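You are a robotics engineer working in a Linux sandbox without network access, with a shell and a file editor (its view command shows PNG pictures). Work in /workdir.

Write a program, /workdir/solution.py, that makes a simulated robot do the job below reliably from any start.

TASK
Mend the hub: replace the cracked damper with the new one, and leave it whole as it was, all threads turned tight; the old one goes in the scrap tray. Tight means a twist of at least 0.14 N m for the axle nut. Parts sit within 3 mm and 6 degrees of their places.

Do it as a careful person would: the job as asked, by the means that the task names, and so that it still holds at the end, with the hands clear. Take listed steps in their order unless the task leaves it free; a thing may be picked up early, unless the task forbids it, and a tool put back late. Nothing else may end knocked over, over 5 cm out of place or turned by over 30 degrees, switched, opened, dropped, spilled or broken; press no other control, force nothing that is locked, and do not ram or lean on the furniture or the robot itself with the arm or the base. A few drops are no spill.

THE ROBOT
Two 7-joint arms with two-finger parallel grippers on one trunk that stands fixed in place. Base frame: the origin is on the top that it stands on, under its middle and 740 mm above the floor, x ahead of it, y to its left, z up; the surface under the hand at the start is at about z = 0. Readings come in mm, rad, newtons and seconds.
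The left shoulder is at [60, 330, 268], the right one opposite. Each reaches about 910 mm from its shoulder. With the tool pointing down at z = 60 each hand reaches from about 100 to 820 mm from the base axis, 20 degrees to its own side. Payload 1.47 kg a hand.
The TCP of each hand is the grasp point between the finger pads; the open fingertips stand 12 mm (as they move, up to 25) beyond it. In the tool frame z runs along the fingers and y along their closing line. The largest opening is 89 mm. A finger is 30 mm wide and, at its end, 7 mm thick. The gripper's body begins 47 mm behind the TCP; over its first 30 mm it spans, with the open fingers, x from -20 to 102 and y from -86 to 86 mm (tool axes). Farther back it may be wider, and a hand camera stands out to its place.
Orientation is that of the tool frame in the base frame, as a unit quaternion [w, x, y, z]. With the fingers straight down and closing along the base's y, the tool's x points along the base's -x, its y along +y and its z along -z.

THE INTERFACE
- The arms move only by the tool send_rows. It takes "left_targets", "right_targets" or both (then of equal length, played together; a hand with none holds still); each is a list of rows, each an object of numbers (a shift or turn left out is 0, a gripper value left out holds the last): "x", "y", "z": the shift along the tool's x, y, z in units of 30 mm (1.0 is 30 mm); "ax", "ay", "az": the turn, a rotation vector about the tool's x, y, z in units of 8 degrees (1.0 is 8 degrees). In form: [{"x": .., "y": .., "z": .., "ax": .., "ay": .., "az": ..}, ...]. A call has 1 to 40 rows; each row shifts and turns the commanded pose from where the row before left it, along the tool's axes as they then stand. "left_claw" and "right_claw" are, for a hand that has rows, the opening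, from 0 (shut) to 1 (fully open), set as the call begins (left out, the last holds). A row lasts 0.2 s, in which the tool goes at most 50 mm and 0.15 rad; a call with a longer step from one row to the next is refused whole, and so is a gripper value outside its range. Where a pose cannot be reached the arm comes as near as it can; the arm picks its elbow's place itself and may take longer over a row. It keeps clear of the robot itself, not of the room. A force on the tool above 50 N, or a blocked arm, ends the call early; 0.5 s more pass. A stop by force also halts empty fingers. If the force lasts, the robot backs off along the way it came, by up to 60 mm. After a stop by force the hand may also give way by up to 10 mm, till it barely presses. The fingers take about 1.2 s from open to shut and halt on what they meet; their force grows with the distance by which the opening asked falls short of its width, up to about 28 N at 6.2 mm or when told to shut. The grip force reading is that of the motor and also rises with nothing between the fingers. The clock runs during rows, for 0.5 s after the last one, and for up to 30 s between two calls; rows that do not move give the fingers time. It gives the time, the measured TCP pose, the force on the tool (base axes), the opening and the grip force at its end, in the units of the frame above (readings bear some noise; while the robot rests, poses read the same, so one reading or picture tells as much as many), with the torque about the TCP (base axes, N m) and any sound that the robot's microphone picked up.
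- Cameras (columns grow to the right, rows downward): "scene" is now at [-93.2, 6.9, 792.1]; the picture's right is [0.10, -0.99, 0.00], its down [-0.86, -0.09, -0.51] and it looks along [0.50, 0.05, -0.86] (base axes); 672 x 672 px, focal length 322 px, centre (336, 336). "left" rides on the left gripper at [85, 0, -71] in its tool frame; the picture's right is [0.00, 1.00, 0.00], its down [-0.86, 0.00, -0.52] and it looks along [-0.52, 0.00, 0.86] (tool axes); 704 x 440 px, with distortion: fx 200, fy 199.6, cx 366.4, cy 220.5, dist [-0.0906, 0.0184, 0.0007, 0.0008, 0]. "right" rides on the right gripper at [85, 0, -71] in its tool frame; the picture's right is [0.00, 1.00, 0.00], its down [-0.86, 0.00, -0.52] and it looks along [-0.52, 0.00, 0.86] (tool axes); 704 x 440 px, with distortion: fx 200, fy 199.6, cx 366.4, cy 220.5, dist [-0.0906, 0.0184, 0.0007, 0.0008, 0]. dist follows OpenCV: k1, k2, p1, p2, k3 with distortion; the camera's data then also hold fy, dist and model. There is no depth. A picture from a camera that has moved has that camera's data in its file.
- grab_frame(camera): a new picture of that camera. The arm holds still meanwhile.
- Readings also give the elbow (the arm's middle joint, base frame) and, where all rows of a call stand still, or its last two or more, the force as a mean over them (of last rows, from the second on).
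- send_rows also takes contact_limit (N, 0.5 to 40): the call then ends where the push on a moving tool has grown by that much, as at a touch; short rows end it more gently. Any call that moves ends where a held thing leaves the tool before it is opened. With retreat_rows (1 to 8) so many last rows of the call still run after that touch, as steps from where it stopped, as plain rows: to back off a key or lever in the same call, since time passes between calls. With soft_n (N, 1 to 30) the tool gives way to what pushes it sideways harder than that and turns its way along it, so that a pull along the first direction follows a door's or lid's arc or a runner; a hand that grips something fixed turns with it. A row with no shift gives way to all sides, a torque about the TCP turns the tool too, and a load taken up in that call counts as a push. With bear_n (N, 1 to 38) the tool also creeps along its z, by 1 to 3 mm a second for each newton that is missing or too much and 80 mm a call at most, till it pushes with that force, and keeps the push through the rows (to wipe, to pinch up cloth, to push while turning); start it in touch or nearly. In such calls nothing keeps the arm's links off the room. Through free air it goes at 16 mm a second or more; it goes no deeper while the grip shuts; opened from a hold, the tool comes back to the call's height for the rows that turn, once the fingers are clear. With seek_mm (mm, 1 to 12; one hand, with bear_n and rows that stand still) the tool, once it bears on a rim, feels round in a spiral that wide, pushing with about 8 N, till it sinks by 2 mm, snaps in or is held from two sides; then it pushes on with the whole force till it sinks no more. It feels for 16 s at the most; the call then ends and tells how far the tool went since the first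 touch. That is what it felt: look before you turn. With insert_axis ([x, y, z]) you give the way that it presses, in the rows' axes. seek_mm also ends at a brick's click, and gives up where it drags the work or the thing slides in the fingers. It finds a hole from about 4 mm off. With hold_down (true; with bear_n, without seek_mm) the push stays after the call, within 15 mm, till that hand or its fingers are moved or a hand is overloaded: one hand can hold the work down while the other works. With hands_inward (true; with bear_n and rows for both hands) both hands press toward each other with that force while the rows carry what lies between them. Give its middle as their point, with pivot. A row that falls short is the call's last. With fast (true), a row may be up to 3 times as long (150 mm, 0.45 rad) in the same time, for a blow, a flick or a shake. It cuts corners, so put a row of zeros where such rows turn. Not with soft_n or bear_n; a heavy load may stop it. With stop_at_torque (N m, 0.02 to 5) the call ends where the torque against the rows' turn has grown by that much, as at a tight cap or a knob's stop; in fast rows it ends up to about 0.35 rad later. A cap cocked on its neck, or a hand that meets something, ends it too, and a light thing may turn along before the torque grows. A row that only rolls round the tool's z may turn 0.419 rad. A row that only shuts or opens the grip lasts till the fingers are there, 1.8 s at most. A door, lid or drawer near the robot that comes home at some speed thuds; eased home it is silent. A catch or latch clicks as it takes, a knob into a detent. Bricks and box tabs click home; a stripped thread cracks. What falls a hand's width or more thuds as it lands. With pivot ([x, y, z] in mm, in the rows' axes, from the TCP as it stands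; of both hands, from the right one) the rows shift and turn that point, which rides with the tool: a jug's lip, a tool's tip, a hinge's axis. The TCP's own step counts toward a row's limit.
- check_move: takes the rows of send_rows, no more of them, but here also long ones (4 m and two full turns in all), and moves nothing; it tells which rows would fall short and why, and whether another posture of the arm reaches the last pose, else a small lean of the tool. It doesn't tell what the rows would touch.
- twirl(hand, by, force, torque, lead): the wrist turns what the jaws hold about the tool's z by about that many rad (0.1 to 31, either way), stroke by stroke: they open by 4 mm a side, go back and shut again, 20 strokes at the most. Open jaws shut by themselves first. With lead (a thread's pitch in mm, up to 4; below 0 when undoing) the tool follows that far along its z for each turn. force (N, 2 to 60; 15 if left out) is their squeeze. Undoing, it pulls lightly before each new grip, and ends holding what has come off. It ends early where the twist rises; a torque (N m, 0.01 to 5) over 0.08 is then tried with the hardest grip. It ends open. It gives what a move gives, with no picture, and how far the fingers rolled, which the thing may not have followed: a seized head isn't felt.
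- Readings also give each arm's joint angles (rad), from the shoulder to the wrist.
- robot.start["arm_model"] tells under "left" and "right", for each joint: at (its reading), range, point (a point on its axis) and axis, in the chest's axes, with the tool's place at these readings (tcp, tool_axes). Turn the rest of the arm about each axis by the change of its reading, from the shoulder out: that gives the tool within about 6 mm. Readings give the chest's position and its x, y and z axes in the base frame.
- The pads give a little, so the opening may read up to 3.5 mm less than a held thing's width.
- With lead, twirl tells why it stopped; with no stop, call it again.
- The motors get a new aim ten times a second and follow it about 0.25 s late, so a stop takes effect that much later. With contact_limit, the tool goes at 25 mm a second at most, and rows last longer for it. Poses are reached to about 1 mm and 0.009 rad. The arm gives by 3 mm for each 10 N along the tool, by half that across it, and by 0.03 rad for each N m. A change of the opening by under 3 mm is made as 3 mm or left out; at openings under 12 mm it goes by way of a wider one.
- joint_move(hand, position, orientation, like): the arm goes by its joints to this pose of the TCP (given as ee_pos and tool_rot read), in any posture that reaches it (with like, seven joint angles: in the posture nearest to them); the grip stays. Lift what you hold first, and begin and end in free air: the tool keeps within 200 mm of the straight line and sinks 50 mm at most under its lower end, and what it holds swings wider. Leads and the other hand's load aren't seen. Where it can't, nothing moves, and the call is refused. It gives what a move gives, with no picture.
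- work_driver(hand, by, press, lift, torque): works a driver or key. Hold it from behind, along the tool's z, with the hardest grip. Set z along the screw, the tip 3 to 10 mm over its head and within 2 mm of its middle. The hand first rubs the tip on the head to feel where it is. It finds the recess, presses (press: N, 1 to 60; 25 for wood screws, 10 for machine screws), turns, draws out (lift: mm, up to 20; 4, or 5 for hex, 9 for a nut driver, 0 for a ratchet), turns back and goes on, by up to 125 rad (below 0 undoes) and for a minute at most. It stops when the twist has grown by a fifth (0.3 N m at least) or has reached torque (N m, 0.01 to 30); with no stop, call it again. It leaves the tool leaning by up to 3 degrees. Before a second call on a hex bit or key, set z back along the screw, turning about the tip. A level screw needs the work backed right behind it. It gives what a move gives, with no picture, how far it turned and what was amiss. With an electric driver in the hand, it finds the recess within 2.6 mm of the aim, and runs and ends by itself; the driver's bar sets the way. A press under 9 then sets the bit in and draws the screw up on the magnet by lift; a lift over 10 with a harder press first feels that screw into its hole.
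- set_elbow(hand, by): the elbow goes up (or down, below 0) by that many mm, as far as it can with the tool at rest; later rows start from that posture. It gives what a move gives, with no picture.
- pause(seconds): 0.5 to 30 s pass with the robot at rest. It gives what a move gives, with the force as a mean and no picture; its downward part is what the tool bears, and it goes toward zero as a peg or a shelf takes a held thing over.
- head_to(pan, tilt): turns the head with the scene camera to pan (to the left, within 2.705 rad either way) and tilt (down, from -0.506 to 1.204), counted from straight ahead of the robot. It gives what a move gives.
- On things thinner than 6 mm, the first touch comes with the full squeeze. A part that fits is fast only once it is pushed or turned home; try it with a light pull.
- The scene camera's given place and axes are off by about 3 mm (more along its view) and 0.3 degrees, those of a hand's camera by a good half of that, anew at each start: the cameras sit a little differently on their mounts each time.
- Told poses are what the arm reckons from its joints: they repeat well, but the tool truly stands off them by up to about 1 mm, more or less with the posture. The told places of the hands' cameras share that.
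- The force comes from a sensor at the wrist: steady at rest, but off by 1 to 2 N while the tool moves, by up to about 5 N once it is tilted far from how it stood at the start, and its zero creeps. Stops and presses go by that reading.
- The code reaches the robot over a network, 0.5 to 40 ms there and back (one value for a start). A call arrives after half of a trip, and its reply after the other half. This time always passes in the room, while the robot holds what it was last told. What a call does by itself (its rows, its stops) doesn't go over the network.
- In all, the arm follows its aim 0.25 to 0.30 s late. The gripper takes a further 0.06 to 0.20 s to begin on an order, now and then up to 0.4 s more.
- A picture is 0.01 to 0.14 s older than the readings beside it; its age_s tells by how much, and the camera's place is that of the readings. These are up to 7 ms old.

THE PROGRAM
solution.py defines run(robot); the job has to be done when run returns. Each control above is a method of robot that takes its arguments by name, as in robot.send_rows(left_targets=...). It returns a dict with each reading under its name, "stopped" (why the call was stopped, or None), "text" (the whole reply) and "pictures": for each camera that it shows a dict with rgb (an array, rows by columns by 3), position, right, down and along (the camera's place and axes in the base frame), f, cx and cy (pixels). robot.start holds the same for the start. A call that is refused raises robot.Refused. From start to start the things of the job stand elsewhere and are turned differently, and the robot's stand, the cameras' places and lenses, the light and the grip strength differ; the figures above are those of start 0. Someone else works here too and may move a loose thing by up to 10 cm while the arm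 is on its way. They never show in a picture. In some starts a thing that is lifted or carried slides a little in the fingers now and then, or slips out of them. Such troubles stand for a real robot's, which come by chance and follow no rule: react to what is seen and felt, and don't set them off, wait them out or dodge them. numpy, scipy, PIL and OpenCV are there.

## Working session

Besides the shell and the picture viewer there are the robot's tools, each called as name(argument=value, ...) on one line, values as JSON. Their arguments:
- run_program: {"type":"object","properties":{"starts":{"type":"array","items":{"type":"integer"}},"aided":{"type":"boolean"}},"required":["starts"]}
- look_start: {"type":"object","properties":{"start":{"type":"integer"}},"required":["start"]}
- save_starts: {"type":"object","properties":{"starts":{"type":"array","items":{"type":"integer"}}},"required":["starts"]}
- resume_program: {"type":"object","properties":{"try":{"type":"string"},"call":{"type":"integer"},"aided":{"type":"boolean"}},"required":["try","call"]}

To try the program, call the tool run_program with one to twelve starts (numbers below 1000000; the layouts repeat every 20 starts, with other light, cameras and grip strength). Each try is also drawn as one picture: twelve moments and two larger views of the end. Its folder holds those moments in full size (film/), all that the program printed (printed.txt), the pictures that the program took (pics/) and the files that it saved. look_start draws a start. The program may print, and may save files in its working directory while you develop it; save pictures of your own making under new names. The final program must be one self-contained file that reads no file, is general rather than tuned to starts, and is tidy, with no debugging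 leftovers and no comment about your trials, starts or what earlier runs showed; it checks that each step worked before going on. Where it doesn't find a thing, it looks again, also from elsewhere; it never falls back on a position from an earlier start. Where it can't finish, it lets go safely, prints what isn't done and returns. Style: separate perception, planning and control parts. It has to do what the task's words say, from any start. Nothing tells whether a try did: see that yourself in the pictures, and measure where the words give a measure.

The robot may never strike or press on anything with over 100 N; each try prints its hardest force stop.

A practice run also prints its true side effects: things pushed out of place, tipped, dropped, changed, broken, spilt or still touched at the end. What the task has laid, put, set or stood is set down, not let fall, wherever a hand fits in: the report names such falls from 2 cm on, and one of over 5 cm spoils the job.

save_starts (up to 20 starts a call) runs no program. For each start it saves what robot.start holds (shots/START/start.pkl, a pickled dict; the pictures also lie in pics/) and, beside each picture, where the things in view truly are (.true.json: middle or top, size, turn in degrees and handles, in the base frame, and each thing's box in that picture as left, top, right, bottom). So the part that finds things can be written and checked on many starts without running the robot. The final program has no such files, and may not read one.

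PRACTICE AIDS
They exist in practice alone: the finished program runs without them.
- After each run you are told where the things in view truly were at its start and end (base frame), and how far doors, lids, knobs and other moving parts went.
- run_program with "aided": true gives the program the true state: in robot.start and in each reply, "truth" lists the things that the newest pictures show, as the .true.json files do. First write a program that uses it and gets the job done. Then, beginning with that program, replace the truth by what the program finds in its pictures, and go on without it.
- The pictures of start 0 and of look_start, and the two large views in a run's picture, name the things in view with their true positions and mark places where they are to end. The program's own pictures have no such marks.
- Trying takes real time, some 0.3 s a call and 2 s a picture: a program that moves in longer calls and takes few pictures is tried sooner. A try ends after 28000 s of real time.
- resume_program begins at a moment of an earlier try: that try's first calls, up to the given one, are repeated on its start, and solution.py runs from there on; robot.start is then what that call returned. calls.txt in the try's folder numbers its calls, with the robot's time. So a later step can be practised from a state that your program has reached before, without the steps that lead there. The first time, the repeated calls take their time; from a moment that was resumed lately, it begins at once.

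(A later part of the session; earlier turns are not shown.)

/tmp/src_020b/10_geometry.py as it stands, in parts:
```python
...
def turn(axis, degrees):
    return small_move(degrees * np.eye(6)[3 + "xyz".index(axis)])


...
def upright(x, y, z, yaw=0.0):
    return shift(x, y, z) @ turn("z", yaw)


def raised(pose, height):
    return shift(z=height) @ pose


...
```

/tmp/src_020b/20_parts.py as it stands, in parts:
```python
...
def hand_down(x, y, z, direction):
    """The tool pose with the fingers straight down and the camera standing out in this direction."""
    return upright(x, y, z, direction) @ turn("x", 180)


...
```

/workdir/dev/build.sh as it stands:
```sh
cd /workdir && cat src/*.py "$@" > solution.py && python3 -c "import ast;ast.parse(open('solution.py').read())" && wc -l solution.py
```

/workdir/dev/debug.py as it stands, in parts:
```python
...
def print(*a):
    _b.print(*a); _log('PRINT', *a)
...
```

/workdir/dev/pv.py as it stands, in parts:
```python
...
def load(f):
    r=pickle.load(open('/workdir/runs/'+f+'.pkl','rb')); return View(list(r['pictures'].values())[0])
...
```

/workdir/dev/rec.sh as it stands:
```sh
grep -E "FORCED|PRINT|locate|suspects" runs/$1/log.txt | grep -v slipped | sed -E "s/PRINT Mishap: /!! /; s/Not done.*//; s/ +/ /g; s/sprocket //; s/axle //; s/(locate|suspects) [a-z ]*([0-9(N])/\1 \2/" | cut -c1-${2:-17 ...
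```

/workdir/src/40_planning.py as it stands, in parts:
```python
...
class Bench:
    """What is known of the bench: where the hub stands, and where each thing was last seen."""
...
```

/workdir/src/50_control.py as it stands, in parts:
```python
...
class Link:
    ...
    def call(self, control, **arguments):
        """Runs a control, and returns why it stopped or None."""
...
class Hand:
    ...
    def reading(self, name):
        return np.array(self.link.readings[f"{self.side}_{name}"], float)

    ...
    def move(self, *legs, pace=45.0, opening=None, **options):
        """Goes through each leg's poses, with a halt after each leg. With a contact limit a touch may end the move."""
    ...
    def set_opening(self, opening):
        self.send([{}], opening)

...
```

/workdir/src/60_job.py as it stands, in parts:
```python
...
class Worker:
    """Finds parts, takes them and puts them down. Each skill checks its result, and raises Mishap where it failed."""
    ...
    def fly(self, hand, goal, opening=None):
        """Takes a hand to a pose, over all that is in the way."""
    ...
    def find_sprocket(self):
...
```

```bash
cd /workdir; for s in 24 40 44; do echo "== $s"; grep -n -E "FORCED|locate|PRINT.*(Stopped|reach)|plan .*\('|send_.*out of reach" runs/023_start$s/log.txt | awk '/FORCED DROP new/{f=1} f' | sed -E "s/\{[^}]*\}//; s/F \[[^]]*\] Tz [-0-9.]* //; s/STOP out of reach \['(left|right) hand out of reach, approached as far as the arm can: row [0-9]+/OOR/" | grep -v "PRINT Mishap" | cut -c1-200; done
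```

```text
== 24
304:[596] FORCED DROP new damper (215.5,-205.3,199.0 h-149.3 t0.2)
326:[658] locate new damper None  TRUE 262,-177,88/100 h45 t0 11s
333:[687] locate new damper None  TRUE 263,-234,88/100 h-46 t0 11s
345:[744] locate new damper (194.9,-226.9,106.2 h-136.3 t0.0) mid [ 194.9 -226.9  118.2] up [-0.  0.  1.] tilt 0 m 0.66 TRUE 195,-228,102/117 h-136 t5 14s
346:[744] plan (194.9,-226.9,106.2 h-136.3 t0.0) ('right', '(184.7,-236.6,140.5 h43.7 t0.0)', 70.0, 2.38)
378:[831] locate new damper None  TRUE 262,-177,88/100 h45 t0 15s
387:[872] locate new damper None  TRUE 263,-234,88/100 h-46 t0 14s
388:[888]    . send_ l 30  (298.8,-281.6,310.7 h-179.9 t0.2) w 88.8 j7 -2.0 elb [154, 81, 400] OOR (row 5: the arm is stretched; short ']
390:[889]    . send_ l 26  (298.2,-280.4,312.6 h180.0 t0.0) w 88.8 j7 -2.0 elb [149, 84, 410] OOR (row 1: the arm is stretched; short ']
392:[890]    . send_ l 26  (297.8,-279.6,315.6 h180.0 t0.2) w 88.8 j7 -2.0 elb [153, 83, 405] OOR (row 1: the arm is stretched; short ']
394:[890] locate new damper None  TRUE 263,-234,88/100 h-46 t0 15s
395:[906]    . send_ l 26  (297.7,-279.0,317.5 h-179.9 t0.2) w 88.8 j7 -2.0 elb [153, 83, 405] OOR (row 1: the arm is stretched; short ']
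398:[935]    . send_ l 26  (297.3,-277.5,320.7 h-179.9 t0.3) w 88.8 j7 -2.0 elb [160, 80, 394] OOR (row 1: the arm is stretched; short ']
400:[936]    . send_ l 26  (297.6,-277.0,321.8 h-179.9 t0.3) w 88.8 j7 -2.0 elb [156, 82, 403] OOR (row 1: the arm is stretched; short ']
402:[937]    . send_ l 26  (297.0,-275.8,325.7 h-179.9 t0.4) w 88.8 j7 -2.0 elb [152, 86, 411] OOR (row 1: joint 3 at its end (1 is at ']
404:[937] locate new damper (92.8,-136.8,29.4 h-116.0 t66.5) mid [ 103.  -132.7   24.6] up [-0.68 -0.62 -0.4 ] tilt 114 m 0.75 TRUE 206,-177,88/100 h134 t0 10s
407:[937] plan (392.0,-88.3,28.9 h89.9 t90.0) ('left', '(392.0,-74.7,36.4 h-90.1 t45.0)', 70.0, 2.82)
408:[937] plan (392.0,-88.3,28.9 h-90.1 t90.0) ('right', '(392.0,-101.9,36.4 h89.9 t45.0)', 70.0, 3.03)
409:[937] plan (392.0,-88.3,28.9 h89.9 t90.0) ('left', '(392.0,-74.7,36.4 h-90.1 t45.0)', 70.0, 2.82)
410:[937] plan (392.0,-88.3,28.9 h-90.1 t90.0) ('right', '(392.0,-101.9,36.4 h89.9 t45.0)', 70.0, 3.03)
411:[937] plan (352.1,-38.2,28.9 h89.9 t90.0) ('left', '(352.1,-24.6,36.4 h-90.1 t45.0)', 70.0, 2.8)
412:[937] plan (352.1,-38.2,28.9 h-90.1 t90.0) ('right', '(352.1,-51.8,36.4 h89.9 t45.0)', 70.0, 2.83)
413:[937] plan (92.8,-136.8,29.4 h-116.0 t66.5) ('right', '(107.2,-129.1,36.7 h114.3 t26.3)', 24.0, 2.43)
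430:[1009] locate new damper None  TRUE 262,-177,88/100 h45 t0 8s
431:[1019]    . send_ l 14  (11.9,-56.2,219.5 h-172.2 t0.4) w 88.8 j7 -1.2 elb [104, 348, 562] OOR (row 7: the arm would meet the robot']
433:[1020]    . send_ l 16  (12.4,-56.5,219.5 h-172.3 t0.5) w 88.8 j7 -1.2 elb [104, 347, 562] OOR (row 1: the arm would meet the robot']
435:[1021]    . send_ l 10  (12.4,-56.5,219.5 h-172.3 t0.5) w 88.8 j7 -1.2 elb [104, 347, 562] OOR (row 1: the arm would meet the robot']
437:[1021] locate new damper (-119.5,-4.3,27.5 h173.0 t90.0) mid [-110.1    3.1   27.5] up [0.71 0.71 0.  ] tilt 90 m 0.44 TRUE 206,-177,88/100 h134 t0 10s
441:[1021] plan (-119.5,-4.3,27.5 h173.0 t90.0) ('right', '(-113.4,7.3,43.4 h128.0 t15.0)', 24.0, 1.67)
443:[1041]    . send_ r 21  (-1.2,-118.2,193.6 h92.1 t11.1) w 39.6 j7 -0.4 elb [-118, -482, 452] OOR (row 14: the arm would meet the ro']
456:[1052] plan (-119.5,-4.3,27.5 h173.0 t90.0) ('left', '(-117.5,12.6,39.5 h-52.0 t45.0)', 24.0, np.float64(1.69))
457:[1056]    . send_ l 15  (40.6,-36.5,180.2 h-70.2 t23.6) w 40.0 j7 1.0 elb [124, 422, 544] OOR (row 7: the arm would meet the robot']
467:[1058] plan (-119.5,-4.3,27.5 h173.0 t90.0) ('left', '(-115.6,10.2,41.9 h128.0 t30.0)', 24.0, np.float64(1.71))
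468:[1062]    . send_ l 24  (37.5,-40.4,179.6 h-166.8 t16.5) w 40.0 j7 -0.7 elb [140, 311, 554] OOR (row 12: the arm would meet the rob']
478:[1065] plan (-119.5,-4.3,27.5 h173.0 t90.0) ('right', '(-117.5,12.6,39.5 h128.0 t45.0)', 24.0, np.float64(1.71))
481:[1077]    . send_ r 24  (-0.9,-112.3,214.6 h89.1 t31.5) w 39.6 j7 -0.3 elb [-90, -386, 519] OOR (row 15: the arm would meet the ro']
492:[1085] plan (-119.5,-4.3,27.5 h173.0 t90.0) ('left', '(-121.1,17.2,45.3 h-142.0 t45.0)', 70.0, np.float64(4.26))
493:[1088]    . send_ l 15  (79.1,-53.1,187.4 h-111.6 t18.7) w 84.0 j7 -0.7 elb [-112, 372, 507] OOR (row 6: the arm would meet the robot']
495:[1088] PRINT Stopped: too many mishaps. Not done: fit the new damper; refit the sprocket carrier; refit the collar; refit the washer; refit and tighten the axle nut; check that the cracked damper 
== 40
299:[630] FORCED DROP new damper (344.1,79.4,84.7 h-130.0 t0.1)
318:[677] locate new damper (335.4,69.1,30.6 h50.5 t90.0) mid [343.   78.3  30.6] up [ 1. -0. -0.] tilt 90 m 0.74 TRUE 343,78,12/29 h-172 t90 12s
320:[677] plan (335.4,69.1,30.6 h50.5 t90.0) ('left', '(347.2,83.4,41.1 h-129.5 t45.0)', 70.0, 2.22)
345:[759] locate new damper None  TRUE 413,67,12/24 h180 t0 18s
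352:[791] locate new damper None  TRUE 413,67,12/24 h180 t0 12s
359:[815] locate new damper (413.3,67.2,13.2 h179.7 t0.0) mid [413.3  67.2  25.2] up [-0. -0.  1.] tilt 0 m 0.69 TRUE 413,67,12/24 h180 t0 14s
360:[815] plan (413.3,67.2,13.2 h179.7 t0.0) ('right', '(399.3,67.2,47.4 h-0.3 t0.0)', 70.0, 1.55)
390:[894] locate new damper None  TRUE 273,-140,87/120 h-109 t96 10s
398:[922] locate new damper None  TRUE 273,-140,86/120 h-118 t93 10s
406:[949] locate new damper None  TRUE 273,-140,86/120 h-120 t92 9s
417:[998] locate new damper None  TRUE 313,-133,88/100 h-45 t0 8s
424:[1022] locate new damper None  TRUE 273,-139,87/120 h-125 t90 8s
431:[1045] locate new damper None  TRUE 313,-133,88/100 h-45 t0 9s
443:[1100] locate new damper None  TRUE 273,-139,87/120 h-125 t90 9s
450:[1126] locate new damper None  TRUE 273,-139,87/120 h-125 t90 9s
459:[1158] locate new damper None  TRUE 273,-139,87/120 h-125 t90 9s
460:[1169]    . send_ l 31  (265.3,-146.9,274.8 h150.1 t0.5) w 88.7 j7 0.6 elb [161, 92, 415] OOR (row 2: joint 3, 5, 6 at its end (1 ']
463:[1189]    . send_ l 30  (264.3,-146.3,278.4 h150.1 t0.4) w 88.7 j7 0.6 elb [161, 91, 414] OOR (row 1: joint 3, 5, 6 at its end (1 ']
465:[1190]    . send_ l 30  (263.8,-143.9,285.5 h150.1 t1.6) w 88.7 j7 0.6 elb [159, 98, 426] OOR (row 1: joint 3, 5, 6 at its end (1 ']
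467:[1191]    . send_ l 29  (263.0,-143.1,289.1 h150.1 t1.6) w 88.7 j7 0.6 elb [159, 97, 425] OOR (row 1: joint 3, 5, 6 at its end (1 ']
469:[1191] locate new damper (345.6,-354.4,24.3 h-93.6 t25.1) mid [ 342.4 -358.3   35.2] up [-0.34  0.25  0.91] tilt 25 m 0.50 TRUE 313,-133,88/100 h-45 t0 13s
472:[1205]    . send_ l 29  (262.1,-142.2,292.4 h150.1 t1.6) w 88.7 j7 0.6 elb [159, 97, 425] OOR (row 1: joint 3, 5, 6 at its end (1 ']
474:[1206]    . send_ l 29  (262.4,-140.6,295.1 h150.0 t2.2) w 88.7 j7 0.6 elb [157, 103, 434] OOR (row 1: joint 3, 5, 6 at its end (1 ']
481:[1207]    . send_ l 29  (261.9,-140.0,299.6 h150.1 t2.3) w 88.7 j7 0.6 elb [157, 102, 433] OOR (row 1: joint 3, 5, 6 at its end (1 ']
483:[1208]    . send_ l 29  (261.0,-139.2,302.3 h150.1 t2.3) w 88.7 j7 0.6 elb [157, 102, 433] OOR (row 1: joint 3, 5, 6 at its end (1 ']
490:[1209]    . send_ l 29  (261.0,-137.6,305.9 h150.0 t2.6) w 88.7 j7 0.6 elb [155, 106, 439] OOR (row 1: joint 3, 5, 6 at its end (1 ']
492:[1210]    . send_ l 29  (260.2,-136.9,308.0 h150.0 t2.6) w 88.7 j7 0.6 elb [155, 106, 440] OOR (row 1: joint 3, 5, 6 at its end (1 ']
499:[1211]    . send_ l 29  (259.5,-136.2,311.2 h150.0 t2.6) w 88.7 j7 0.6 elb [155, 106, 439] OOR (row 1: joint 3, 5, 6 at its end (1 ']
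501:[1212]    . send_ l 29  (259.6,-134.7,313.8 h150.1 t3.3) w 88.7 j7 0.6 elb [153, 111, 447] OOR (row 1: joint 3, 5, 6 at its end (1 ']
508:[1213]    . send_ l 29  (259.1,-133.9,316.9 h150.1 t3.3) w 88.7 j7 0.6 elb [153, 111, 446] OOR (row 1: joint 3, 5, 6 at its end (1 ']
510:[1213] PRINT Stopped: too many mishaps. Not done: fit the new damper; refit the sprocket carrier; refit the collar; refit the washer; refit and tighten the axle nut; check that the cracked damper 
511:[1214]    . send_ l 29  (258.7,-133.2,319.3 h150.1 t3.3) w 88.7 j7 0.6 elb [153, 110, 445] OOR (row 1: joint 3, 5, 6 at its end (1 ']
513:[1215]    . send_ l 29  (258.1,-132.6,322.2 h150.0 t3.3) w 88.7 j7 0.6 elb [153, 110, 446] OOR (row 1: joint 3, 5, 6 at its end (1 ']
516:[1216]    . send_ l 29  (258.1,-131.5,324.5 h150.1 t3.7) w 88.7 j7 0.6 elb [151, 113, 451] OOR (row 1: joint 3, 5, 6 at its end (1 ']
== 44
439:[927] FORCED DROP new damper (170.6,-68.1,171.1 h136.4 t0.5)
460:[978] locate new damper (72.3,-70.5,17.6 h-165.1 t90.0) mid [ 83.9 -67.4  17.6] up [-1.  0. -0.] tilt 90 m 0.73 TRUE 85,-66,0/17 h106 t90 10s
462:[978] plan (72.3,-70.5,17.6 h-165.1 t90.0) ('left', '(94.3,-64.6,24.4 h-165.1 t45.0)', 70.0, 4.45)
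488:[1058] locate new damper (364.7,-36.7,36.6 h-0.2 t0.0) mid [364.7 -36.7  24.6] up [ 0. -0. -1.] tilt 180 m 0.66 TRUE 363,-37,12/24 h0 t180 9s
491:[1058] plan (364.7,-36.7,36.6 h-0.2 t0.0) ('right', '(367.1,-36.8,36.1 h-0.2 t45.0)', 70.0, 2.94)
516:[1126] locate new damper (394.8,-91.3,28.7 h-89.4 t90.0) mid [ 394.9 -103.3   28.7] up [-1. -0.  0.] tilt 90 m 0.71 TRUE 394,-102,12/29 h-179 t90 8s
518:[1126] plan (394.8,-91.3,28.7 h-89.4 t90.0) ('right', '(394.9,-104.9,36.2 h90.6 t45.0)', 70.0, 3.0)
528:[1150]    . send_ r 19  (399.9,-100.3,66.0 h72.3 t18.7) w 70.1 j7 2.2 elb [216, -314, 521] OOR (row 7: joint 1, 5 at its end (1 is']
530:[1151]    . send_ r 5  (393.8,-90.1,73.0 h72.3 t19.4) w 70.1 j7 2.2 elb [210, -312, 524] OOR (row 3: joint 1, 5 at its end (1 is']
533:[1153]    . send_ r 1  (403.6,-88.3,73.5 h72.3 t20.0) w 70.1 j7 2.2 elb [217, -313, 520] OOR (row 1: joint 1, 5 at its end (1 is']
535:[1154]    . send_ r 6  (388.8,-68.5,73.6 h84.7 t20.8) w 70.1 j7 2.1 elb [231, -315, 511] OOR (row 3: joint 1, 5 at its end (1 is']
537:[1156]    . send_ r 24  (389.8,-70.2,74.3 h99.7 t21.1) w 70.1 j7 1.8 elb [250, -317, 497] OOR (row 3: joint 1, 5 at its end (1 is']
563:[1222] locate new damper (406.3,-106.8,29.2 h-80.4 t90.0) mid [404.3 -95.   29.2] up [-1. -0. -0.] tilt 90 m 0.65 TRUE 404,-96,12/29 h-100 t90 9s
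565:[1222] plan (406.3,-106.8,29.2 h-80.4 t90.0) ('left', '(404.1,-93.4,36.7 h-80.4 t45.0)', 70.0, 2.78)
591:[1291] locate new damper None  TRUE 281,-3,12/24 h179 t180 9s
601:[1323] locate new damper None  TRUE 281,-3,12/24 h179 t180 14s
608:[1351] locate new damper None  TRUE 281,-3,12/24 h179 t180 14s
620:[1421] locate new damper None  TRUE 281,-3,12/24 h179 t180 11s
627:[1448] locate new damper (281.5,-3.2,36.5 h178.5 t0.0) mid [281.5  -3.2  24.5] up [-0.  0. -1.] tilt 180 m 0.78 TRUE 281,-3,12/24 h179 t180 10s
630:[1448] plan (281.5,-3.2,36.5 h178.5 t0.0) ('right', '(279.1,-3.1,36.0 h178.5 t45.0)', 70.0, np.float64(3.16))
644:[1488] PRINT Stopped: too many mishaps. Not done: fit the new damper; refit the sprocket carrier; refit the collar; refit the washer; refit and tighten the axle nut; check that the cracked damper 
```

```bash
cd /workdir; sh dev/rec.sh 023_start45 | tail -22; echo; sh dev/rec.sh 023_start43; grep -n -B12 -A3 "not come tight" runs/023_start43/log.txt | cut -c1-220
```

```text
[509] suspects 6 ['(554.9,-267.8,61.2 h-169.0 t75.8)'] TRUE 361,-368,12/40 h114 t180 4s
[526] locate None TRUE 361,-368,12/40 h114 t180 7s
[550] locate None TRUE 361,-368,12/40 h114 t180 7s
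[576] locate None TRUE 361,-368,12/40 h114 t180 5s
[585] suspects 4 ['(262.3,44.4,60.9 h-169.3 t68.8)'] TRUE 361,-368,12/40 h114 t180 8s
[611] locate None TRUE 361,-368,12/40 h114 t180 4s
[631] locate None TRUE 361,-368,12/40 h114 t180 3s
[649] locate None TRUE 361,-368,12/40 h114 t180 7s
[661] suspects 13 ['(275.7,-169.1,138.7 h72.0 t21.1)'] TRUE 361,-368,12/40 h114 t180 8s
[685] locate None TRUE 361,-368,12/40 h114 t180 4s
[703] locate None TRUE 361,-368,12/40 h114 t180 4s
[724] locate None TRUE 361,-368,12/40 h114 t180 3s
[731] suspects 1 ['(412.4,-131.4,59.7 h-179.5 t59.6)'] TRUE 361,-368,12/40 h114 t180 7s
[750] locate None TRUE 361,-368,12/40 h114 t180 1s
[754] suspects 0 [] TRUE 361,-368,12/40 h114 t180 6s
[765] suspects 3 ['(345.6,172.3,61.0 h165.1 t63.4)'] TRUE 361,-368,12/40 h114 t180 6s
[784] locate None TRUE 361,-368,12/40 h114 t180 4s
[803] locate None TRUE 361,-368,12/40 h114 t180 3s
[822] locate None TRUE 361,-368,12/40 h114 t180 6s
[832] suspects 1 ['(422.4,173.1,60.6 h126.1 t62.0)'] TRUE 361,-368,12/40 h114 t180 8s
[853] locate None TRUE 361,-368,12/40 h114 t180 5s
[853] PRINT Stopped: the carrier is not to be seen. 

[271] FORCED DROP washer (283.5,-535.7,59.1 h-30.0 t0.3)
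[287] suspects 3 ['(281.9,-536.7,18.9 h20.9 t26.0)'] TRUE 283,-537,19/20 h-120 t0 2s
[301] locate (283.5,-535.5,19.7 h-0.9 t0.0) mid [ 283.5 -535.5 21. ] up [-0. -0. 1.] tilt 0 m 0.93 TRUE 283,-537,19/20 h-120 t0 1s
[335] FORCED DROP collar (393.4,-188.8,115.2 h0.2 t0.4)
[352] suspects 10 ['(387.3,-190.1,16.0 h4.8 t26.2)'] TRUE 393,-189,12/21 h-98 t0 2s
[369] locate (392.6,-188.0,12.0 h-0.2 t0.0) mid [ 392.6 -188. 21. ] up [ 0. -0. 1.] tilt 0 m 0.77 TRUE 393,-189,12/21 h-98 t0 1s
[402] FORCED DROP carrier (288.8,-394.0,198.8 h0.2 t0.2)
[415] suspects 3 ['(288.3,-394.9,13.0 h-0.2 t0.3)'] TRUE 288,-395,12/40 h-90 t0 5s
[432] locate (288.1,-394.6,12.0 h-0.1 t0.0) mid [ 288.1 -394.6 39.5] up [ 0. -0. 1.] tilt 0 m 0.75 TRUE 288,-395,12/40 h-90 t0 4s
[552] FORCED DROP new damper (255.6,-178.4,198.7 h-125.3 t0.1)
[568] suspects 13 ['(375.9,-107.9,34.9 h113.6 t84.3)'] TRUE 262,-233,88/100 h-45 t0 35s
[610] locate (399.2,-101.3,12.8 h142.0 t0.0) mid [ 399.2 -101.3 24.8] up [-0. 0. 1.] tilt 0 m 0.68 TRUE 400,-102,12/24 h142 t0 15s
[679] !! the new damper does not go into its place.
[706] suspects 11 ['(364.2,-33.3,12.5 h-137.1 t0.4)'] TRUE 364,-34,12/24 h-137 t0 25s
[744] locate (363.5,-33.0,12.9 h-137.0 t0.0) mid [363.5 -33. 24.9] up [-0. 0. 1.] tilt 0 m 0.75 TRUE 364,-34,12/24 h-137 t0 13s
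[810] !! the new damper does not go into its place.
[839] suspects 8 ['(340.4,86.9,34.7 h-42.6 t83.1)'] TRUE 365,-33,12/24 h-138 t0 33s
[888] locate None TRUE 365,-33,12/24 h-138 t0 13s
[921] locate (364.9,-33.3,12.3 h-137.3 t0.0) mid [364.9 -33.3 24.3] up [-0. 0. 1.] tilt 0 m 0.75 TRUE 365,-33,12/24 h-138 t0 11s
[1021] FORCED DROP washer (233.7,-205.8,202.5 h30.7 t0.2)
[1037] suspects 0 [] TRUE 234,-205,165/166 h-90 t0 1s
[1039] suspects 5 ['(395.6,-249.1,12.7 h-0.2 t2.7)'] TRUE 234,-205,165/166 h-90 t0 2s
[1058] locate None TRUE 234,-205,165/166 h-90 t0 1s
[1075] locate (235.0,-205.0,165.3 h0.2 t0.0) mid [ 235. -205. 166.5] up [0. 0. 1.] tilt 0 m 0.69 TRUE 234,-205,165/166 h-90 t0 1s
[1106] FORCED DROP nut (234.5,-205.5,200.1 h-119.5 t0.1)
[1123] suspects 2 ['(229.0,-207.5,169.0 h-0.6 t2.4)'] TRUE 234,-205,175/181 h61 t0 5s
[1142] locate (235.0,-205.1,174.7 h2.4 t0.0) mid [ 235. -205.1 181.2] up [-0. 0. 1.] tilt 0 m 0.64 TRUE 234,-205,175/181 h61 t0 2s
[1362] !! the nut has not come tight on its seat.
[1377] suspects 2 ['(234.1,-205.6,167.0 h7.5 t2.3)'] TRUE 234,-205,167/174 h-52 t0 7s
[1399] locate (235.1,-205.0,167.4 h7.9 t0.0) mid [ 235.1 -205. 173.9] up [ 0. -0. 1.] tilt 0 m 0.51 TRUE 234,-205,167/174 h-52 t0 3s
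707-[1181] hub True (235.0,-205.7,0.0 h0.8 t0.0) m 0.68 [([234.0, -205.0], -90.0)]
708-[1181] confirm axle nut near (235.0,-205.7,174.5 h-26.5 t0.0) -> (234.9,-205.6,174.5 h-26.8 t0.0) m 0.61 tint [0.19 0.7 ] TRUE 234,-205,175/181 h-29 t0
709-[1183]    . send_ r 8 {'contact_limit': 6} (234.2,-207.3,202.5 h33.2 t0.1) F [-0.2, 0.7, -1.1] Tz 0.04 w 36.3 j7 0.1 elb [-94, -479, 475]  
710-[1251]    . twirl r 0 {'by': 14.0, 'force': 30, 'torque': 0.25, 'lead': 1.25} (233.9,-206.5,206.2 h-94.5 t0.2) F [-0.5, 0.4, -1.5] Tz 0.03 w 73.9 j7 1.7 elb [-188, -262, 418]  ['fingers rolled: 13.998', 'strokes: 7']
711-[1253]    . send_ r 1 {'right_claw': 0.4044943820224719} (233.9,-206.5,206.2 h-94.5 t0.2) F [-0.5, 0.4, -1.4] Tz 0.02 w 36.0 j7 1.7 elb [-188, -262, 418]  
712-[1256]    . send_ r 16  (233.8,-206.5,206.0 h25.7 t0.3) F [-0.6, 0.4, -1.5] Tz 0.04 w 36.0 j7 0.0 elb [-141, -408, 473]  
713-[1309]    . twirl r 0 {'by': 14.0, 'force': 30, 'torque': 0.25, 'lead': 1.25} (234.1,-206.5,202.6 h-57.2 t0.6) F [-0.6, 0.4, -1.1] Tz 0.03 w 29.0 j7 1.2 elb [-175, -328, 451]  ['fingers rolled: 13.998', 'strokes: 6']
714-[1310]    . send_ r 1 {'right_claw': 0.4044943820224719} (234.1,-206.5,202.6 h-57.2 t0.6) F [-0.7, 0.4, -1.1] Tz 0.04 w 36.3 j7 1.2 elb [-175, -328, 451]  
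715-[1312]    . send_ r 8  (233.9,-207.2,202.7 h2.7 t0.3) F [-0.7, 0.2, -1.1] Tz 0.03 w 36.3 j7 0.4 elb [-148, -396, 471]  
716-[1359]    . twirl r 0 {'by': 14.0, 'force': 30, 'torque': 0.25, 'lead': 1.25} (234.4,-206.2,200.0 h68.1 t0.7) F [-0.8, -0.1, -1.2] Tz 0.03 w 29.0 j7 -0.5 elb [-105, -459, 480] STOP the twist at the wrist rose to the 
717-[1360]    . send_ r 1 {'right_claw': 0.4044943820224719} (234.4,-206.2,200.0 h68.1 t0.7) F [-0.7, -0.1, -1.3] Tz 0.03 w 36.3 j7 -0.5 elb [-105, -459, 480]  
718-[1362]    . send_ r 3  (234.3,-206.0,244.7 h68.1 t0.7) F [-0.4, 0.0, -1.1] Tz 0.02 w 36.3 j7 -0.5 elb [-106, -459, 479]  
719:[1362] PRINT Mishap: the nut has not come tight on its seat.
720-[1362]    . set_e r 0 {'by': 200} (234.4,-206.0,244.5 h68.1 t0.7) F [-0.4, 0.0, -1.0] Tz 0.03 w 36.3 j7 -0.5 elb [-106, -459, 479] STOP out of reach ['right hand out of reach, approached as far as the arm can: row 1'
721-[1366]    . send_ r 13  (310.7,-461.6,330.6 h0.2 t0.2) F [-0.5, 0.1, -0.9] Tz 0.03 w 36.3 j7 -0.2 elb [-101, -373, 515]  
722-[1370]    . send_ l 14 {'left_claw': 1.0} (236.1,-118.9,223.0 h-90.0 t0.3) F [-0.2, -0.1, -0.5] Tz 0.01 w 88.8 j7 -0.3 elb [100, 273, 558]  
```

```bash
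cd /workdir; grep -n -B8 -A6 "FORCED DROP sprocket" runs/023_start45/log.txt | cut -c1-200; sed -n '/FORCED DROP new damper (344/,$p' runs/023_start40/log.txt | sed -n '62,100p' | cut -c1-200
```

```text
171-[400]    . send_ r 1  (283.9,-155.6,192.4 h0.0 t0.1) F [0.0, 0.0, 0.1] Tz 0.01 w 64.0 j7 0.5 elb [-71, -370, 532]  
172-[400] look 36 right (283.2,-156.2,192.4 h0.0 t0.1)
173-[400] hub True (283.6,-155.3,0.0 h-0.1 t0.0) m 0.64 [([284.0, -155.0], -90.0)]
174-[400] confirm sprocket carrier near (283.6,-155.3,92.1 h0.0 t0.0) -> (283.6,-155.3,92.1 h0.1 t0.0) m 0.69 tint [0.   0.01] TRUE 284,-155,92/119 h-90 t0
175-[402]    . send_ r 8 {'contact_limit': 6} (284.2,-154.8,154.9 h0.0 t0.1) F [-0.1, 0.1, 0.2] Tz 0.01 w 64.0 j7 0.5 elb [-57, -363, 540]  
176-[404]    . send_ r 1 {'right_claw': 0.0} (284.2,-154.9,154.9 h0.0 t0.1) F [-0.1, 0.2, 0.3] Tz 0.01 w 47.2 j7 0.5 elb [-57, -363, 540]  
177-[407]    . send_ r 13  (283.6,-155.6,259.2 h0.0 t0.2) F [0.1, -0.2, -6.7] Tz 0.0 w 47.2 j7 0.5 elb [-83, -374, 526]  
178-[408]    . send_ r 4  (297.1,-202.1,262.1 h0.0 t0.1) F [0.2, 0.3, -6.6] Tz 0.0 w 47.2 j7 0.4 elb [-94, -376, 519]  
179:[408] FORCED DROP sprocket carrier (296.5,-202.5,199.3 h0.1 t0.0)
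180-[410]    . send_ r 2 {'right_claw': 0.7191011235955056} (310.7,-250.0,261.8 h0.0 t0.2) F [0.0, 0.2, 0.2] Tz 0.0 w 64.0 j7 0.3 elb [-99, -374, 516]  
181-[410] PRINT Mishap: the sprocket carrier slipped out of the fingers.
182-[412]    . send_ r 12 {'right_claw': 1.0} (284.6,-239.6,224.6 h90.2 t0.2) F [0.0, 0.1, 0.1] Tz 0.0 w 88.8 j7 -1.0 elb [-78, -464, 495]  
183-[412] look 37 right (283.9,-240.2,224.6 h90.2 t0.2)
184-[412] hub False (283.4,-155.2,0.0 h0.1 t0.0) m 0.76 [([284.0, -155.0], -90.0)]
185-[412] ===== take off the sprocket carrier
[815] plan (413.3,67.2,13.2 h179.7 t0.0) ('right', '(399.3,67.2,47.4 h-0.3 t0.0)', 70.0, 1.55)
[838]    . send_ l 40  (315.3,437.8,330.3 h-14.9 t0.4) F [0.1, -0.1, 0.2] Tz 0.0 w 88.7 j7 1.7 elb [176, 208, 514]  
[839]    . send_ l 2  (309.1,459.7,330.5 h0.1 t0.4) F [0.0, -0.4, -0.1] Tz 0.0 w 88.7 j7 1.9 elb [194, 217, 509]  
[843]    . send_ r 17 {'right_claw': 0.9101123595505618} (400.0,67.2,92.6 h0.0 t0.2) F [0.3, -0.4, 0.5] Tz 0.03 w 80.3 j7 1.0 elb [183, -238, 523]  
[843] look 80 right (400.1,67.7,92.6 h0.0 t0.2)
[843] find new damper near (413.3,67.2,13.2 h179.7 t0.0) 30 -> (413.3,68.0,12.9 h-179.8 t0.0) m 0.55 tint [-0.04 -0.01] TRUE 413,67,12/24 h180 t0
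[845]    . send_ r 1  (399.7,66.9,84.8 h0.0 t0.2) F [0.6, -0.5, 0.6] Tz 0.04 w 80.3 j7 1.0 elb [185, -236, 521]  
[845] look 81 right (399.8,67.4,84.8 h0.0 t0.2)
[845] find new damper near (413.3,68.0,12.9 h-179.8 t0.0) 30 -> (413.1,67.7,12.7 h180.0 t0.0) m 0.48 tint [-0.03 -0.01] TRUE 413,67,12/24 h180 t0
[848]    . send_ r 8 {'contact_limit': 6} (399.6,67.4,46.7 h0.0 t0.2) F [0.4, -0.8, 0.6] Tz 0.02 w 80.3 j7 1.0 elb [201, -225, 508]  
[850]    . send_ r 1 {'right_claw': 0.0} (399.8,67.5,48.0 h0.1 t0.2) F [-1.4, 0.3, 3.2] Tz 0.02 w 70.1 j7 1.0 elb [200, -226, 509]  
[851]    . send_ r 3  (400.3,66.9,63.8 h0.1 t0.1) F [0.8, -0.3, 0.4] Tz 0.03 w 70.1 j7 1.0 elb [194, -231, 515]  
[856]    . send_ r 21  (246.7,-142.6,164.3 h45.3 t0.1) F [0.4, -0.6, 0.8] Tz 0.01 w 27.9 j7 -0.1 elb [-65, -405, 528] STOP stopped in row 21 (right hand): the held thing left the tool; the commanded p
[858]    . send_ r 1 {'right_claw': 0.9101123595505618} (246.5,-142.8,164.6 h45.3 t0.1) F [0.1, -0.5, 0.6] Tz 0.01 w 80.3 j7 -0.1 elb [-65, -405, 528]  
[858] PRINT Mishap: the new damper slipped out of the fingers.
[860]    . send_ r 5 {'right_claw': 1.0} (240.7,-179.0,225.0 h60.2 t0.5) F [0.6, -0.3, 0.6] Tz 0.02 w 88.7 j7 -0.4 elb [-96, -443, 495]  
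[860] look 82 right (240.8,-178.5,225.0 h60.2 t0.5)
[860] hub False (284.2,-104.7,0.0 h0.2 t0.0) m 0.55 [([284.0, -105.0], -90.0)]
[860] ===== fit the new damper
[860] saved state at call 258 step 7
[860] saved state at call 258 step 7
[861]    . send_ r 2 {'right_claw': 1.0} (270.5,-107.5,224.5 h60.1 t0.1) F [0.6, -0.3, 1.0] Tz 0.03 w 88.7 j7 -0.3 elb [-35, -395, 543]  
[861] look 83 right (270.6,-107.0,224.5 h60.1 t0.1)
[861] suspects new damper 14 ['(247.6,-111.1,140.1 h-12.5 t59.3)'] TRUE 256,-76,88/100 h135 t0 22s
[884]    . send_ r 2 {'right_claw': 1.0} (257.3,-107.5,218.4 h60.1 t0.1) F [0.5, -0.3, 0.6] Tz 0.03 w 88.7 j7 -0.3 elb [-42, -402, 538]  
[884] look 84 right (257.4,-107.0,218.4 h60.1 t0.1)
[888]    . send_ r 16 {'right_claw': 1.0} (257.3,-107.9,218.0 h-60.0 t0.1) F [0.1, -0.5, 0.6] Tz 0.02 w 88.7 j7 1.5 elb [-100, -335, 519]  
[888] look 85 right (257.4,-107.4,218.0 h-60.0 t0.1)
[894]    . send_ r 30 {'right_claw': 1.0} (257.1,-107.3,218.4 h-179.9 t0.3) F [0.1, -0.6, 1.0] Tz 0.02 w 88.7 j7 -2.1 elb [16, -452, 536]  
[894] look 86 right (257.2,-106.8,218.4 h-179.9 t0.3)
[894] locate new damper None  TRUE 273,-140,87/120 h-109 t96 10s
[905]    . set_e r 0 {'by': 200} (257.1,-107.3,218.3 h179.9 t0.2) F [0.0, -0.5, 0.9] Tz 0.02 w 88.7 j7 -2.1 elb [16, -452, 536] STOP out of reach ['right hand out of reach, approached as far as the ar
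[910]    . send_ r 23 {'right_claw': 1.0} (241.3,-207.0,130.7 h30.2 t0.3) F [0.3, -0.7, 0.4] Tz 0.03 w 88.7 j7 -0.1 elb [-116, -395, 499]  
[910] look 87 right (241.4,-206.5,130.7 h30.2 t0.3)
[915]    . send_ r 20 {'right_claw': 1.0} (240.8,-206.8,130.2 h-89.8 t0.2) F [0.3, -0.7, 1.2] Tz 0.02 w 88.7 j7 1.7 elb [-165, -297, 460]  
[915] look 88 right (240.9,-206.3,130.2 h-89.8 t0.2)
[922]    . send_ r 34 {'right_claw': 1.0} (242.7,-205.5,133.3 h150.2 t0.5) F [-0.2, -1.4, 6.2] Tz 0.03 w 89.3 j7 -1.8 elb [-56, -487, 493]  
[922] look 89 right (242.8,-205.0,133.3 h150.2 t0.5)
[922] locate new damper None  TRUE 273,-140,86/120 h-118 t93 10s
```

```bash
cd /workdir; cat dev/pv.py; grep -h "slipped" runs/00*/printed.txt runs/01[0-3]*/printed.txt runs/02[01]*/printed.txt | sort | uniq -c; ls runs | sed 's/_.*//' | uniq -c | tr '\n' ';'; for f in runs/*/log.txt; do awk -v f=$f '/FORCED/{fd=NR} /PRINT.*slipped/{ if(NR-fd>3||!fd) print f, prev}{ if($0 ~ /send_/ && $0 ~ /STOP/) prev=$0}' $f; done | sed -E "s/F \[[^]]*\] Tz [-0-9.]* //; s/runs.//; s/.log.txt//; s/elb \[[^]]*\]//" | cut -c1-190
```

```text
import pickle, json, sys, glob, time
for f in sorted(glob.glob('/workdir/src/*.py')): exec(open(f).read())
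np.set_printoptions(precision=2,suppress=True,linewidth=180)
def load(f):
    r=pickle.load(open('/workdir/runs/'+f+'.pkl','rb')); return View(list(r['pictures'].values())[0])
def draw(view,items,size=50,zoom=6,dots=True):
    c=view.project(apply(items[0][1],items[0][0].corners.mean(0))).round().astype(int)
    M=np.array([[zoom,0,(size-c[0])*zoom],[0,zoom,(size-c[1])*zoom]],float)
    im=cv2.warpAffine(view.rgb,M,(2*size*zoom,2*size*zoom),flags=cv2.INTER_CUBIC)
    im=(255*np.clip(im/ max(60,np.percentile(im,99)),0,1)**0.75).astype(np.uint8)
    for it in items if dots else ():
        for p in view.outline(*it)[1]:
            cv2.circle(im,tuple(int(v) for v in np.round(M[:,:2]@p+M[:,2])),1,(255,0,255),-1)
    return im
def grid(ims,cols,out='/workdir/pics/m.png',size=None):
    size=size or ims[0].shape[0]
    ims=[cv2.resize(i,(size,size),interpolation=cv2.INTER_AREA) for i in ims]
    ims+= [np.zeros_like(ims[0])]*(-len(ims)%cols)
    cv2.imwrite(out,np.vstack([np.hstack(ims[i:i+cols]) for i in range(0,len(ims),cols)])[:,:,::-1])
def ps(p): return f'({p[0,3]:.1f},{p[1,3]:.1f},{p[2,3]:.1f} h{heading(p):.1f} t{tilt(p):.1f})'
def rv(run,n):
    d=pickle.load(open(glob.glob(f'/workdir/runs/{run}')[0]+f'/v{n:03d}.pkl','rb'))
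    v=View(d['picture'],d['bias'],d['mount'],[(hand_shape(d['width']),d['tool'])],d.get('cast',(0.07,0.06))); v.d=d; v.tool=d['tool']
    v.truth=[t for t in d['truth'] if 'centre' in t]; return v
def T(v,name,near=None):
    ts=[t for t in v.truth if t['name']==name]
    if not ts: return None
    t=ts[0] if near is None else min(ts,key=lambda t:np.linalg.norm(np.array(t['centre'])-near[:3,3]))
    return upright(t['centre'][0],t['centre'][1],t['foot_top_z'][0],t['yaw'])
      1 Mishap: the axle nut slipped out of the fingers.
      1 Mishap: the collar slipped out of the fingers.
      1 Mishap: the cracked damper slipped out of the fingers.
      1 Mishap: the new damper slipped out of the fingers.
      1 Mishap: the sprocket carrier slipped out of the fingers.
      1 Stopped: the sprocket carrier slipped out of the fingers. Not done: take off the sprocket carrier; put the cracked damper in the tray; fit the new damper; refit the sprocket carrier; refit the collar; refit the washer; refit the nut; tighten the nut.
      2 Trying again: the cracked damper slipped out of the fingers.
      1 002;      1 003;      1 004;      1 005;      1 006;      1 007;      1 008;      1 009;      1 010;      1 011;      6 012;     12 013;      1 014;      1 015;      1 016;      1 017;      2 018;     12 019;     12 020;      4 021;      1 022;      8 023;012_start12 [329]    . send_ r 20  (200.1,-124.0,235.4 h47.5 t0.3) w 30.8 j7 0.4  STOP stopped in row 5 (right hand): the held thing left the tool; the commanded pose is now the 
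013_start10 [314]    . send_ r 2  (233.3,-55.5,279.4 h90.0 t0.2) w 0.0 j7 -0.2  STOP stopped in row 2 (right hand): the held thing left the tool; the commanded pose is now the 
013_start2 [352]    . send_ l 22  (364.5,92.9,234.5 h-93.2 t0.1) w 7.7 j7 -0.9  STOP stopped in row 16 (left hand): the held thing left the tool; the commanded pose is now the ['heard: thud'
018_start12 [536]    . send_ l 13  (394.8,-148.1,184.8 h-150.1 t0.1) w 0.0 j7 -1.5  STOP stopped in row 5 (left hand): the held thing left the tool; the commanded pose is now the  
019_start16 [327]    . send_ r 1  (433.8,-142.9,66.8 h-0.1 t0.5) w 0.0 j7 0.5  STOP stopped in row 1 (right hand): the held thing left the tool; the commanded pose is now the 
019_start16 [478]    . send_ r 3  (322.4,-501.2,47.7 h-90.9 t0.1) w 0.0 j7 1.0  STOP stopped in row 3 (right hand): the held thing left the tool; the commanded pose is now the 
019_start16 [522]    . send_ r 3  (331.3,-500.5,48.3 h-91.6 t0.1) w 0.0 j7 1.1  STOP stopped in row 3 (right hand): the held thing left the tool; the commanded pose is now the 
019_start19 [357]    . send_ r 28  (353.9,-179.5,200.2 h-15.1 t3.6) w 0.0 j7 0.5  STOP stopped in row 10 (right hand): the held thing left the tool; the commanded pose is now th ['heard: thu
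020_start24 [495]    . send_ r 13  (392.8,-249.9,185.3 h89.4 t0.1) w 0.0 j7 -1.3  STOP stopped in row 5 (right hand): the held thing left the tool; the commanded pose is now the 
020_start27 [438]    . send_ r 3  (391.3,-137.9,58.0 h30.6 t0.1) w 0.0 j7 0.0  STOP stopped in row 3 (right hand): the held thing left the tool; the commanded pose is now the 
020_start30 [358]    . send_ l 22  (271.0,118.8,233.6 h-109.0 t0.2) w 9.2 j7 -1.7  STOP stopped in row 12 (left hand): the held thing left the tool; the commanded pose is now the ['heard: th
021_start36 [395]    . send_ r 19  (334.1,-39.3,142.7 h43.5 t0.2) w 15.6 j7 -0.0  STOP stopped in row 3 (right hand): the held thing left the tool; the commanded pose is now the 
021_start36 [504]    . send_ r 15  (318.8,-323.1,263.9 h-0.1 t0.5) w 22.9 j7 -0.4  STOP stopped in row 11 (right hand): the held thing left the tool; the commanded pose is now th ['heard: th
023_start24 [770]    . send_ r 5  (185.4,-238.0,160.8 h41.9 t0.3) w 10.3 j7 -0.1  STOP stopped in row 3 (right hand): the held thing left the tool; the commanded pose is now the 
023_start40 [856]    . send_ r 21  (246.7,-142.6,164.3 h45.3 t0.1) w 27.9 j7 -0.1  STOP stopped in row 21 (right hand): the held thing left the tool; the commanded pose is now th 
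023_start44 [497]    . send_ r 13  (235.1,-205.0,208.7 h0.2 t0.3) w 0.0 j7 0.3  STOP stopped in row 7 (right hand): the held thing left the tool; the commanded pose is now the 
023_start44 [1486]    . send_ r 24  (359.0,-63.0,65.9 h115.9 t19.1) w 0.0 j7 1.7  STOP stopped in row 17 (right hand): the held thing left the tool; the commanded pose is now th 
```

```bash
cd /workdir; grep -n -E " (44[6-9]|45[0-9]|46[0-9]|47[0-9])\.[0-9] s" runs/023_start39/calls.txt | head -20; cat > dev/e14.py <<'E'

def run(robot):
    R = robot.start
    def show(tag, r): print(tag, 'clock', r['clock'], *[(s, r[s + '_ee_pos'], r[s + '_joint angles'], r[s + '_elbow']) for s in ('left',)], r['stopped'], [l for l in r['text'].split('\n') if not l.startswith(('left_', 'right_', 'chest', 'head', 'clock', 'truth'))])
    show('start', R)
    q = np.roll(Rotation.from_matrix(hand_down(0, 0, 0, 0)[:3, :3]).as_quat(), 1).tolist()
    try:
        r = robot.joint_move(hand='left', position=[320, 400, 450], orientation=q, like=[0.26, -0.5, 0, 2.0, 0, 1.6, 0.26]); show('jm', r)
    except robot.Refused as e: print('refused', e)
E
sh dev/build.sh dev/e14.py
```

```text
132:132 449.2 s send_rows
133:133 451.3 s send_rows
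134:134 453.9 s send_rows
135:135 454.7 s send_rows
136:136 457.3 s send_rows
137:137 458.4 s send_rows
138:138 459.6 s send_rows
139:139 468.3 s send_rows
140:140 470.1 s send_rows
141:141 472.2 s send_rows
142:142 472.2 s grab_frame
143:143 473.3 s set_elbow
144:144 476.3 s send_rows
1590 solution.py
```

resume_program(try="023_start39", call=140, aided=true)

```text
start 39: the program ran to its end; ended at 477 s after 1 calls; force stops 0; side effects: none; picture: runs/024_start39/film.png
truly, at the start (base frame, mm): damper middle [371.0, 31.0, 24.0], turned 135.0 degrees; sprocket carrier middle [284.0, -105.0, 119.0], turned -90.0 degrees; axle collar middle [284.0, -105.0, 156.0], turned -90.0 degrees; axle washer middle [284.0, -105.0, 166.0], turned -90.0 degrees; axle nut middle [284.0, -105.0, 174.0], turned -90.0 degrees; scrap tray top [372.0, 225.0, 16.0], turned -90.0 degrees; scrap tray middle [372.0, 225.0, 26.0], turned -90.0 degrees; wheel hub middle [284.0, -105.0, 98.0], turned -90.0 degrees; hub board middle [352.0, -105.0, 10.0], turned -90.0 degrees
truly, at the end (base frame, mm): damper middle [371.0, 31.0, 24.0], turned 135.0 degrees; damper middle [312.0, -133.0, 100.0], turned -45.0 degrees; damper middle [312.0, -77.0, 100.0], turned 45.0 degrees; damper middle [256.0, -77.0, 100.0], turned 135.0 degrees; sprocket carrier middle [339.0, -293.0, 40.0], turned -90.0 degrees; axle collar middle [444.0, -89.0, 21.0], turned -99.0 degrees; axle washer middle [332.0, -434.0, 20.0], turned -121.0 degrees; axle nut middle [446.0, -147.0, 19.0], turned 60.0 degrees; cracked damper middle [265.0, 75.0, 24.0], turned -102.0 degrees; scrap tray top [372.0, 225.0, 16.0], turned -90.0 degrees; hub leaflet middle [627.0, -457.0, 133.0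], turned -93.0 degrees; blue work t-shirt middle [318.0, 443.0, 43.0], its own corners (two of the hem, then the upper outer ends) [[434.0, 409.0, 2.0], [364.0, 551.0, 2.0], [314.0, 521.0, 9.0], [343.0, 401.0, 1.0]], the middle of its top edge [251.0, 547.0, 5.0], 12% lying open
start clock 470.1 ('left', [310.8, 461.0, 329.3], [-2.634, 0.237, 2.335, 1.916, 2.969, -1.396, 2.89], [49.0, 379.0, 561.0]) None ["left joints allow a turn about the tool's z of: [6.283, -0.175]"]
jm clock 476.7 ('left', [319.8, 399.7, 449.8], [0.215, -0.634, -0.262, 1.923, -0.162, 1.831, -0.044], [-67.0, 370.9, 533.9]) None []
```

View /workdir/runs/024_start39/film.png

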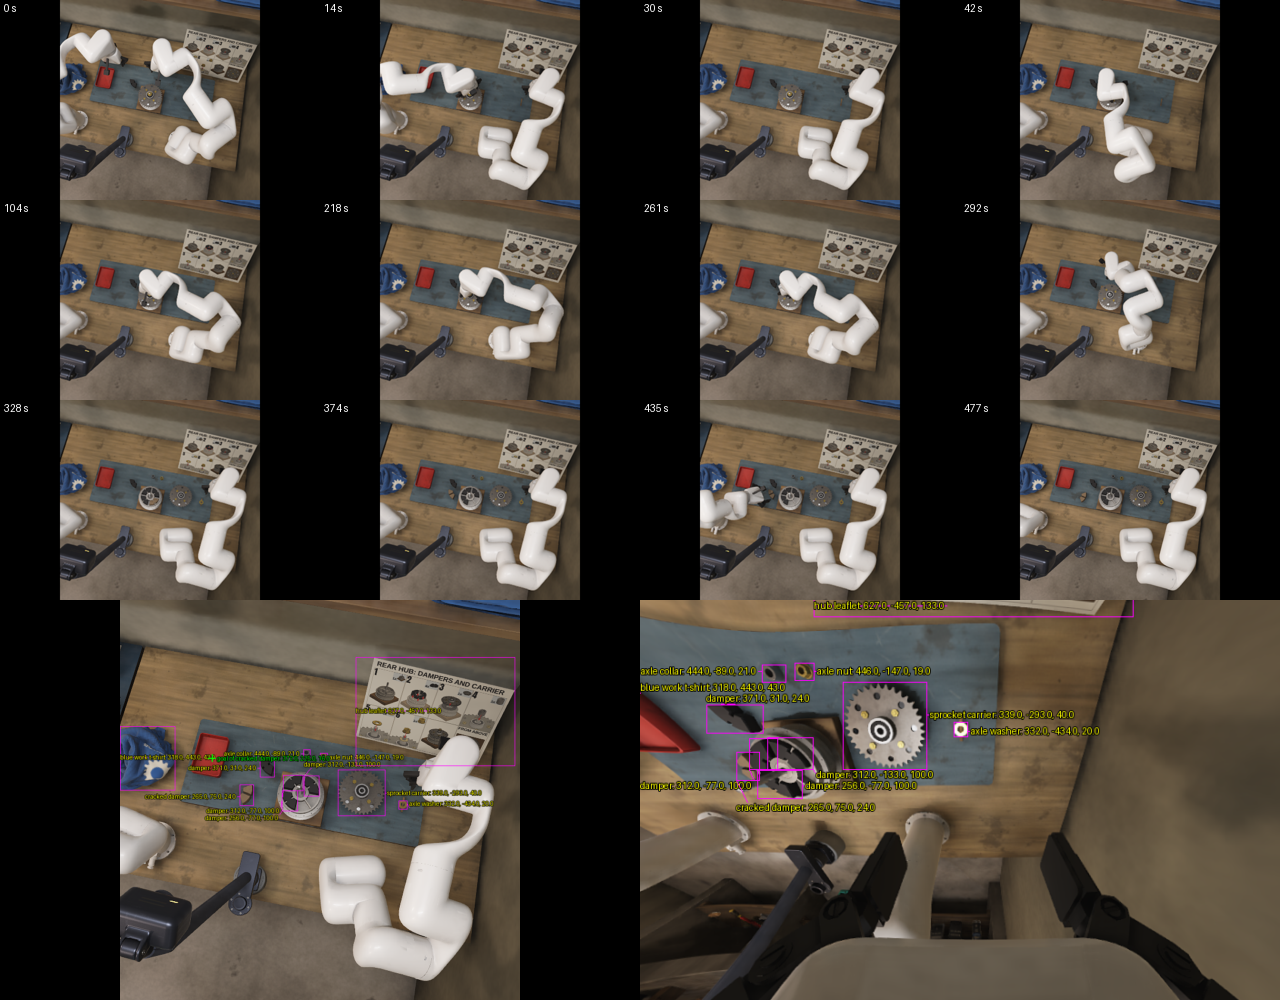

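```bash
cd /workdir; for s in $(seq 0 19); do python3 - $s <<'E'
import json,sys,glob
for f in glob.glob(f'/workdir/shots/{sys.argv[1]}/pics/*scene*.true.json'):
    d=json.load(open(f)); d=d if isinstance(d,list) else d.get('things',d.get('truth',d))
    print(sys.argv[1],[t['centre'][:2] for t in d if t['name'] in('wheel hub','hub leaflet') and 'centre' in t],end='; ')
E
done
cat > dev/e15.py <<'E'

def run(robot):
    w = Worker(robot); hand, left = w.hands
    hub = raised(w.find_sprocket(), -92); w.bench = Bench(hub, [h.shoulder for h in w.hands])
    out = open('map.txt', 'w')
    q = np.roll(Rotation.from_matrix(hand_down(0, 0, 0, 0)[:3, :3]).as_quat(), 1).tolist()
    J = lambda: ' '.join(f'{v:5.1f}' for v in hand.reading('joint angles'))
    w.fly(left, left.rest_pose); w.fly(hand, hand.rest_pose)
    for r in (260, 400):
        for lean in (30, 45):
            for phi in (0, 30, 60, 90, -30, -60, -90):
                hand.link.call('joint_move', hand='right', position=[310, -330, 330], orientation=q, like=[0, -.6, 0, 2, 0, 1.7, 0]); hand.aim = hand.pose
                hand.set_opening(0)
                a = J(); b = c = 'X'
                P = lambda z, l: upright(60 + r, -330, z, phi) @ turn('y', -l) @ turn('x', 180)
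                try:
                    w.fly(hand, P(60, lean)); b = J()
                    w.fly(hand, P(70, 0)); c = J()
                except Mishap as m:
                    c = 'MISHAP ' + J()
                with suppress(Mishap): hand.move(raised(hand.aim, 150))
                print(r, lean, f'{phi:4d}', '|', b, '|', c, file=out); out.flush()
    print(a)
E
sh dev/build.sh dev/e15.py
```

```text
0 [[284.0, -105.0]]; 1 [[585.0, -516.0], [234.0, -205.0]]; 2 [[284.0, -205.0]]; 3 [[234.0, -205.0]]; 4 [[234.0, -205.0], [577.0, -513.0]]; 5 [[284.0, -155.0], [631.0, -504.0]]; 6 [[234.0, -105.0]]; 7 [[234.0, -155.0]]; 8 [[234.0, -105.0], [578.0, -419.0]]; 9 [[234.0, -155.0], [589.0, -402.0]]; 10 [[234.0, -55.0], [591.0, -361.0]]; 11 [[284.0, -155.0], [639.0, -450.0]]; 12 [[234.0, -105.0], [583.0, -436.0]]; 13 [[284.0, -155.0], [617.0, -404.0]]; 14 [[284.0, -155.0]]; 15 [[284.0, -155.0], [623.0, -413.0]]; 16 [[284.0, -205.0]]; 17 [[284.0, -155.0]]; 18 [[284.0, -155.0]]; 19 [[284.0, -105.0]]; 1604 solution.py
```

```bash
cd /workdir; sed -i 's/upright(60 + r, -330, z, phi)/upright(60 + r * .966, -330 - r * .259, z, phi - 15)/; s/(260, 400)/(260, 380)/' dev/e15.py; sh dev/build.sh dev/e15.py
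```

```text
1604 solution.py
```

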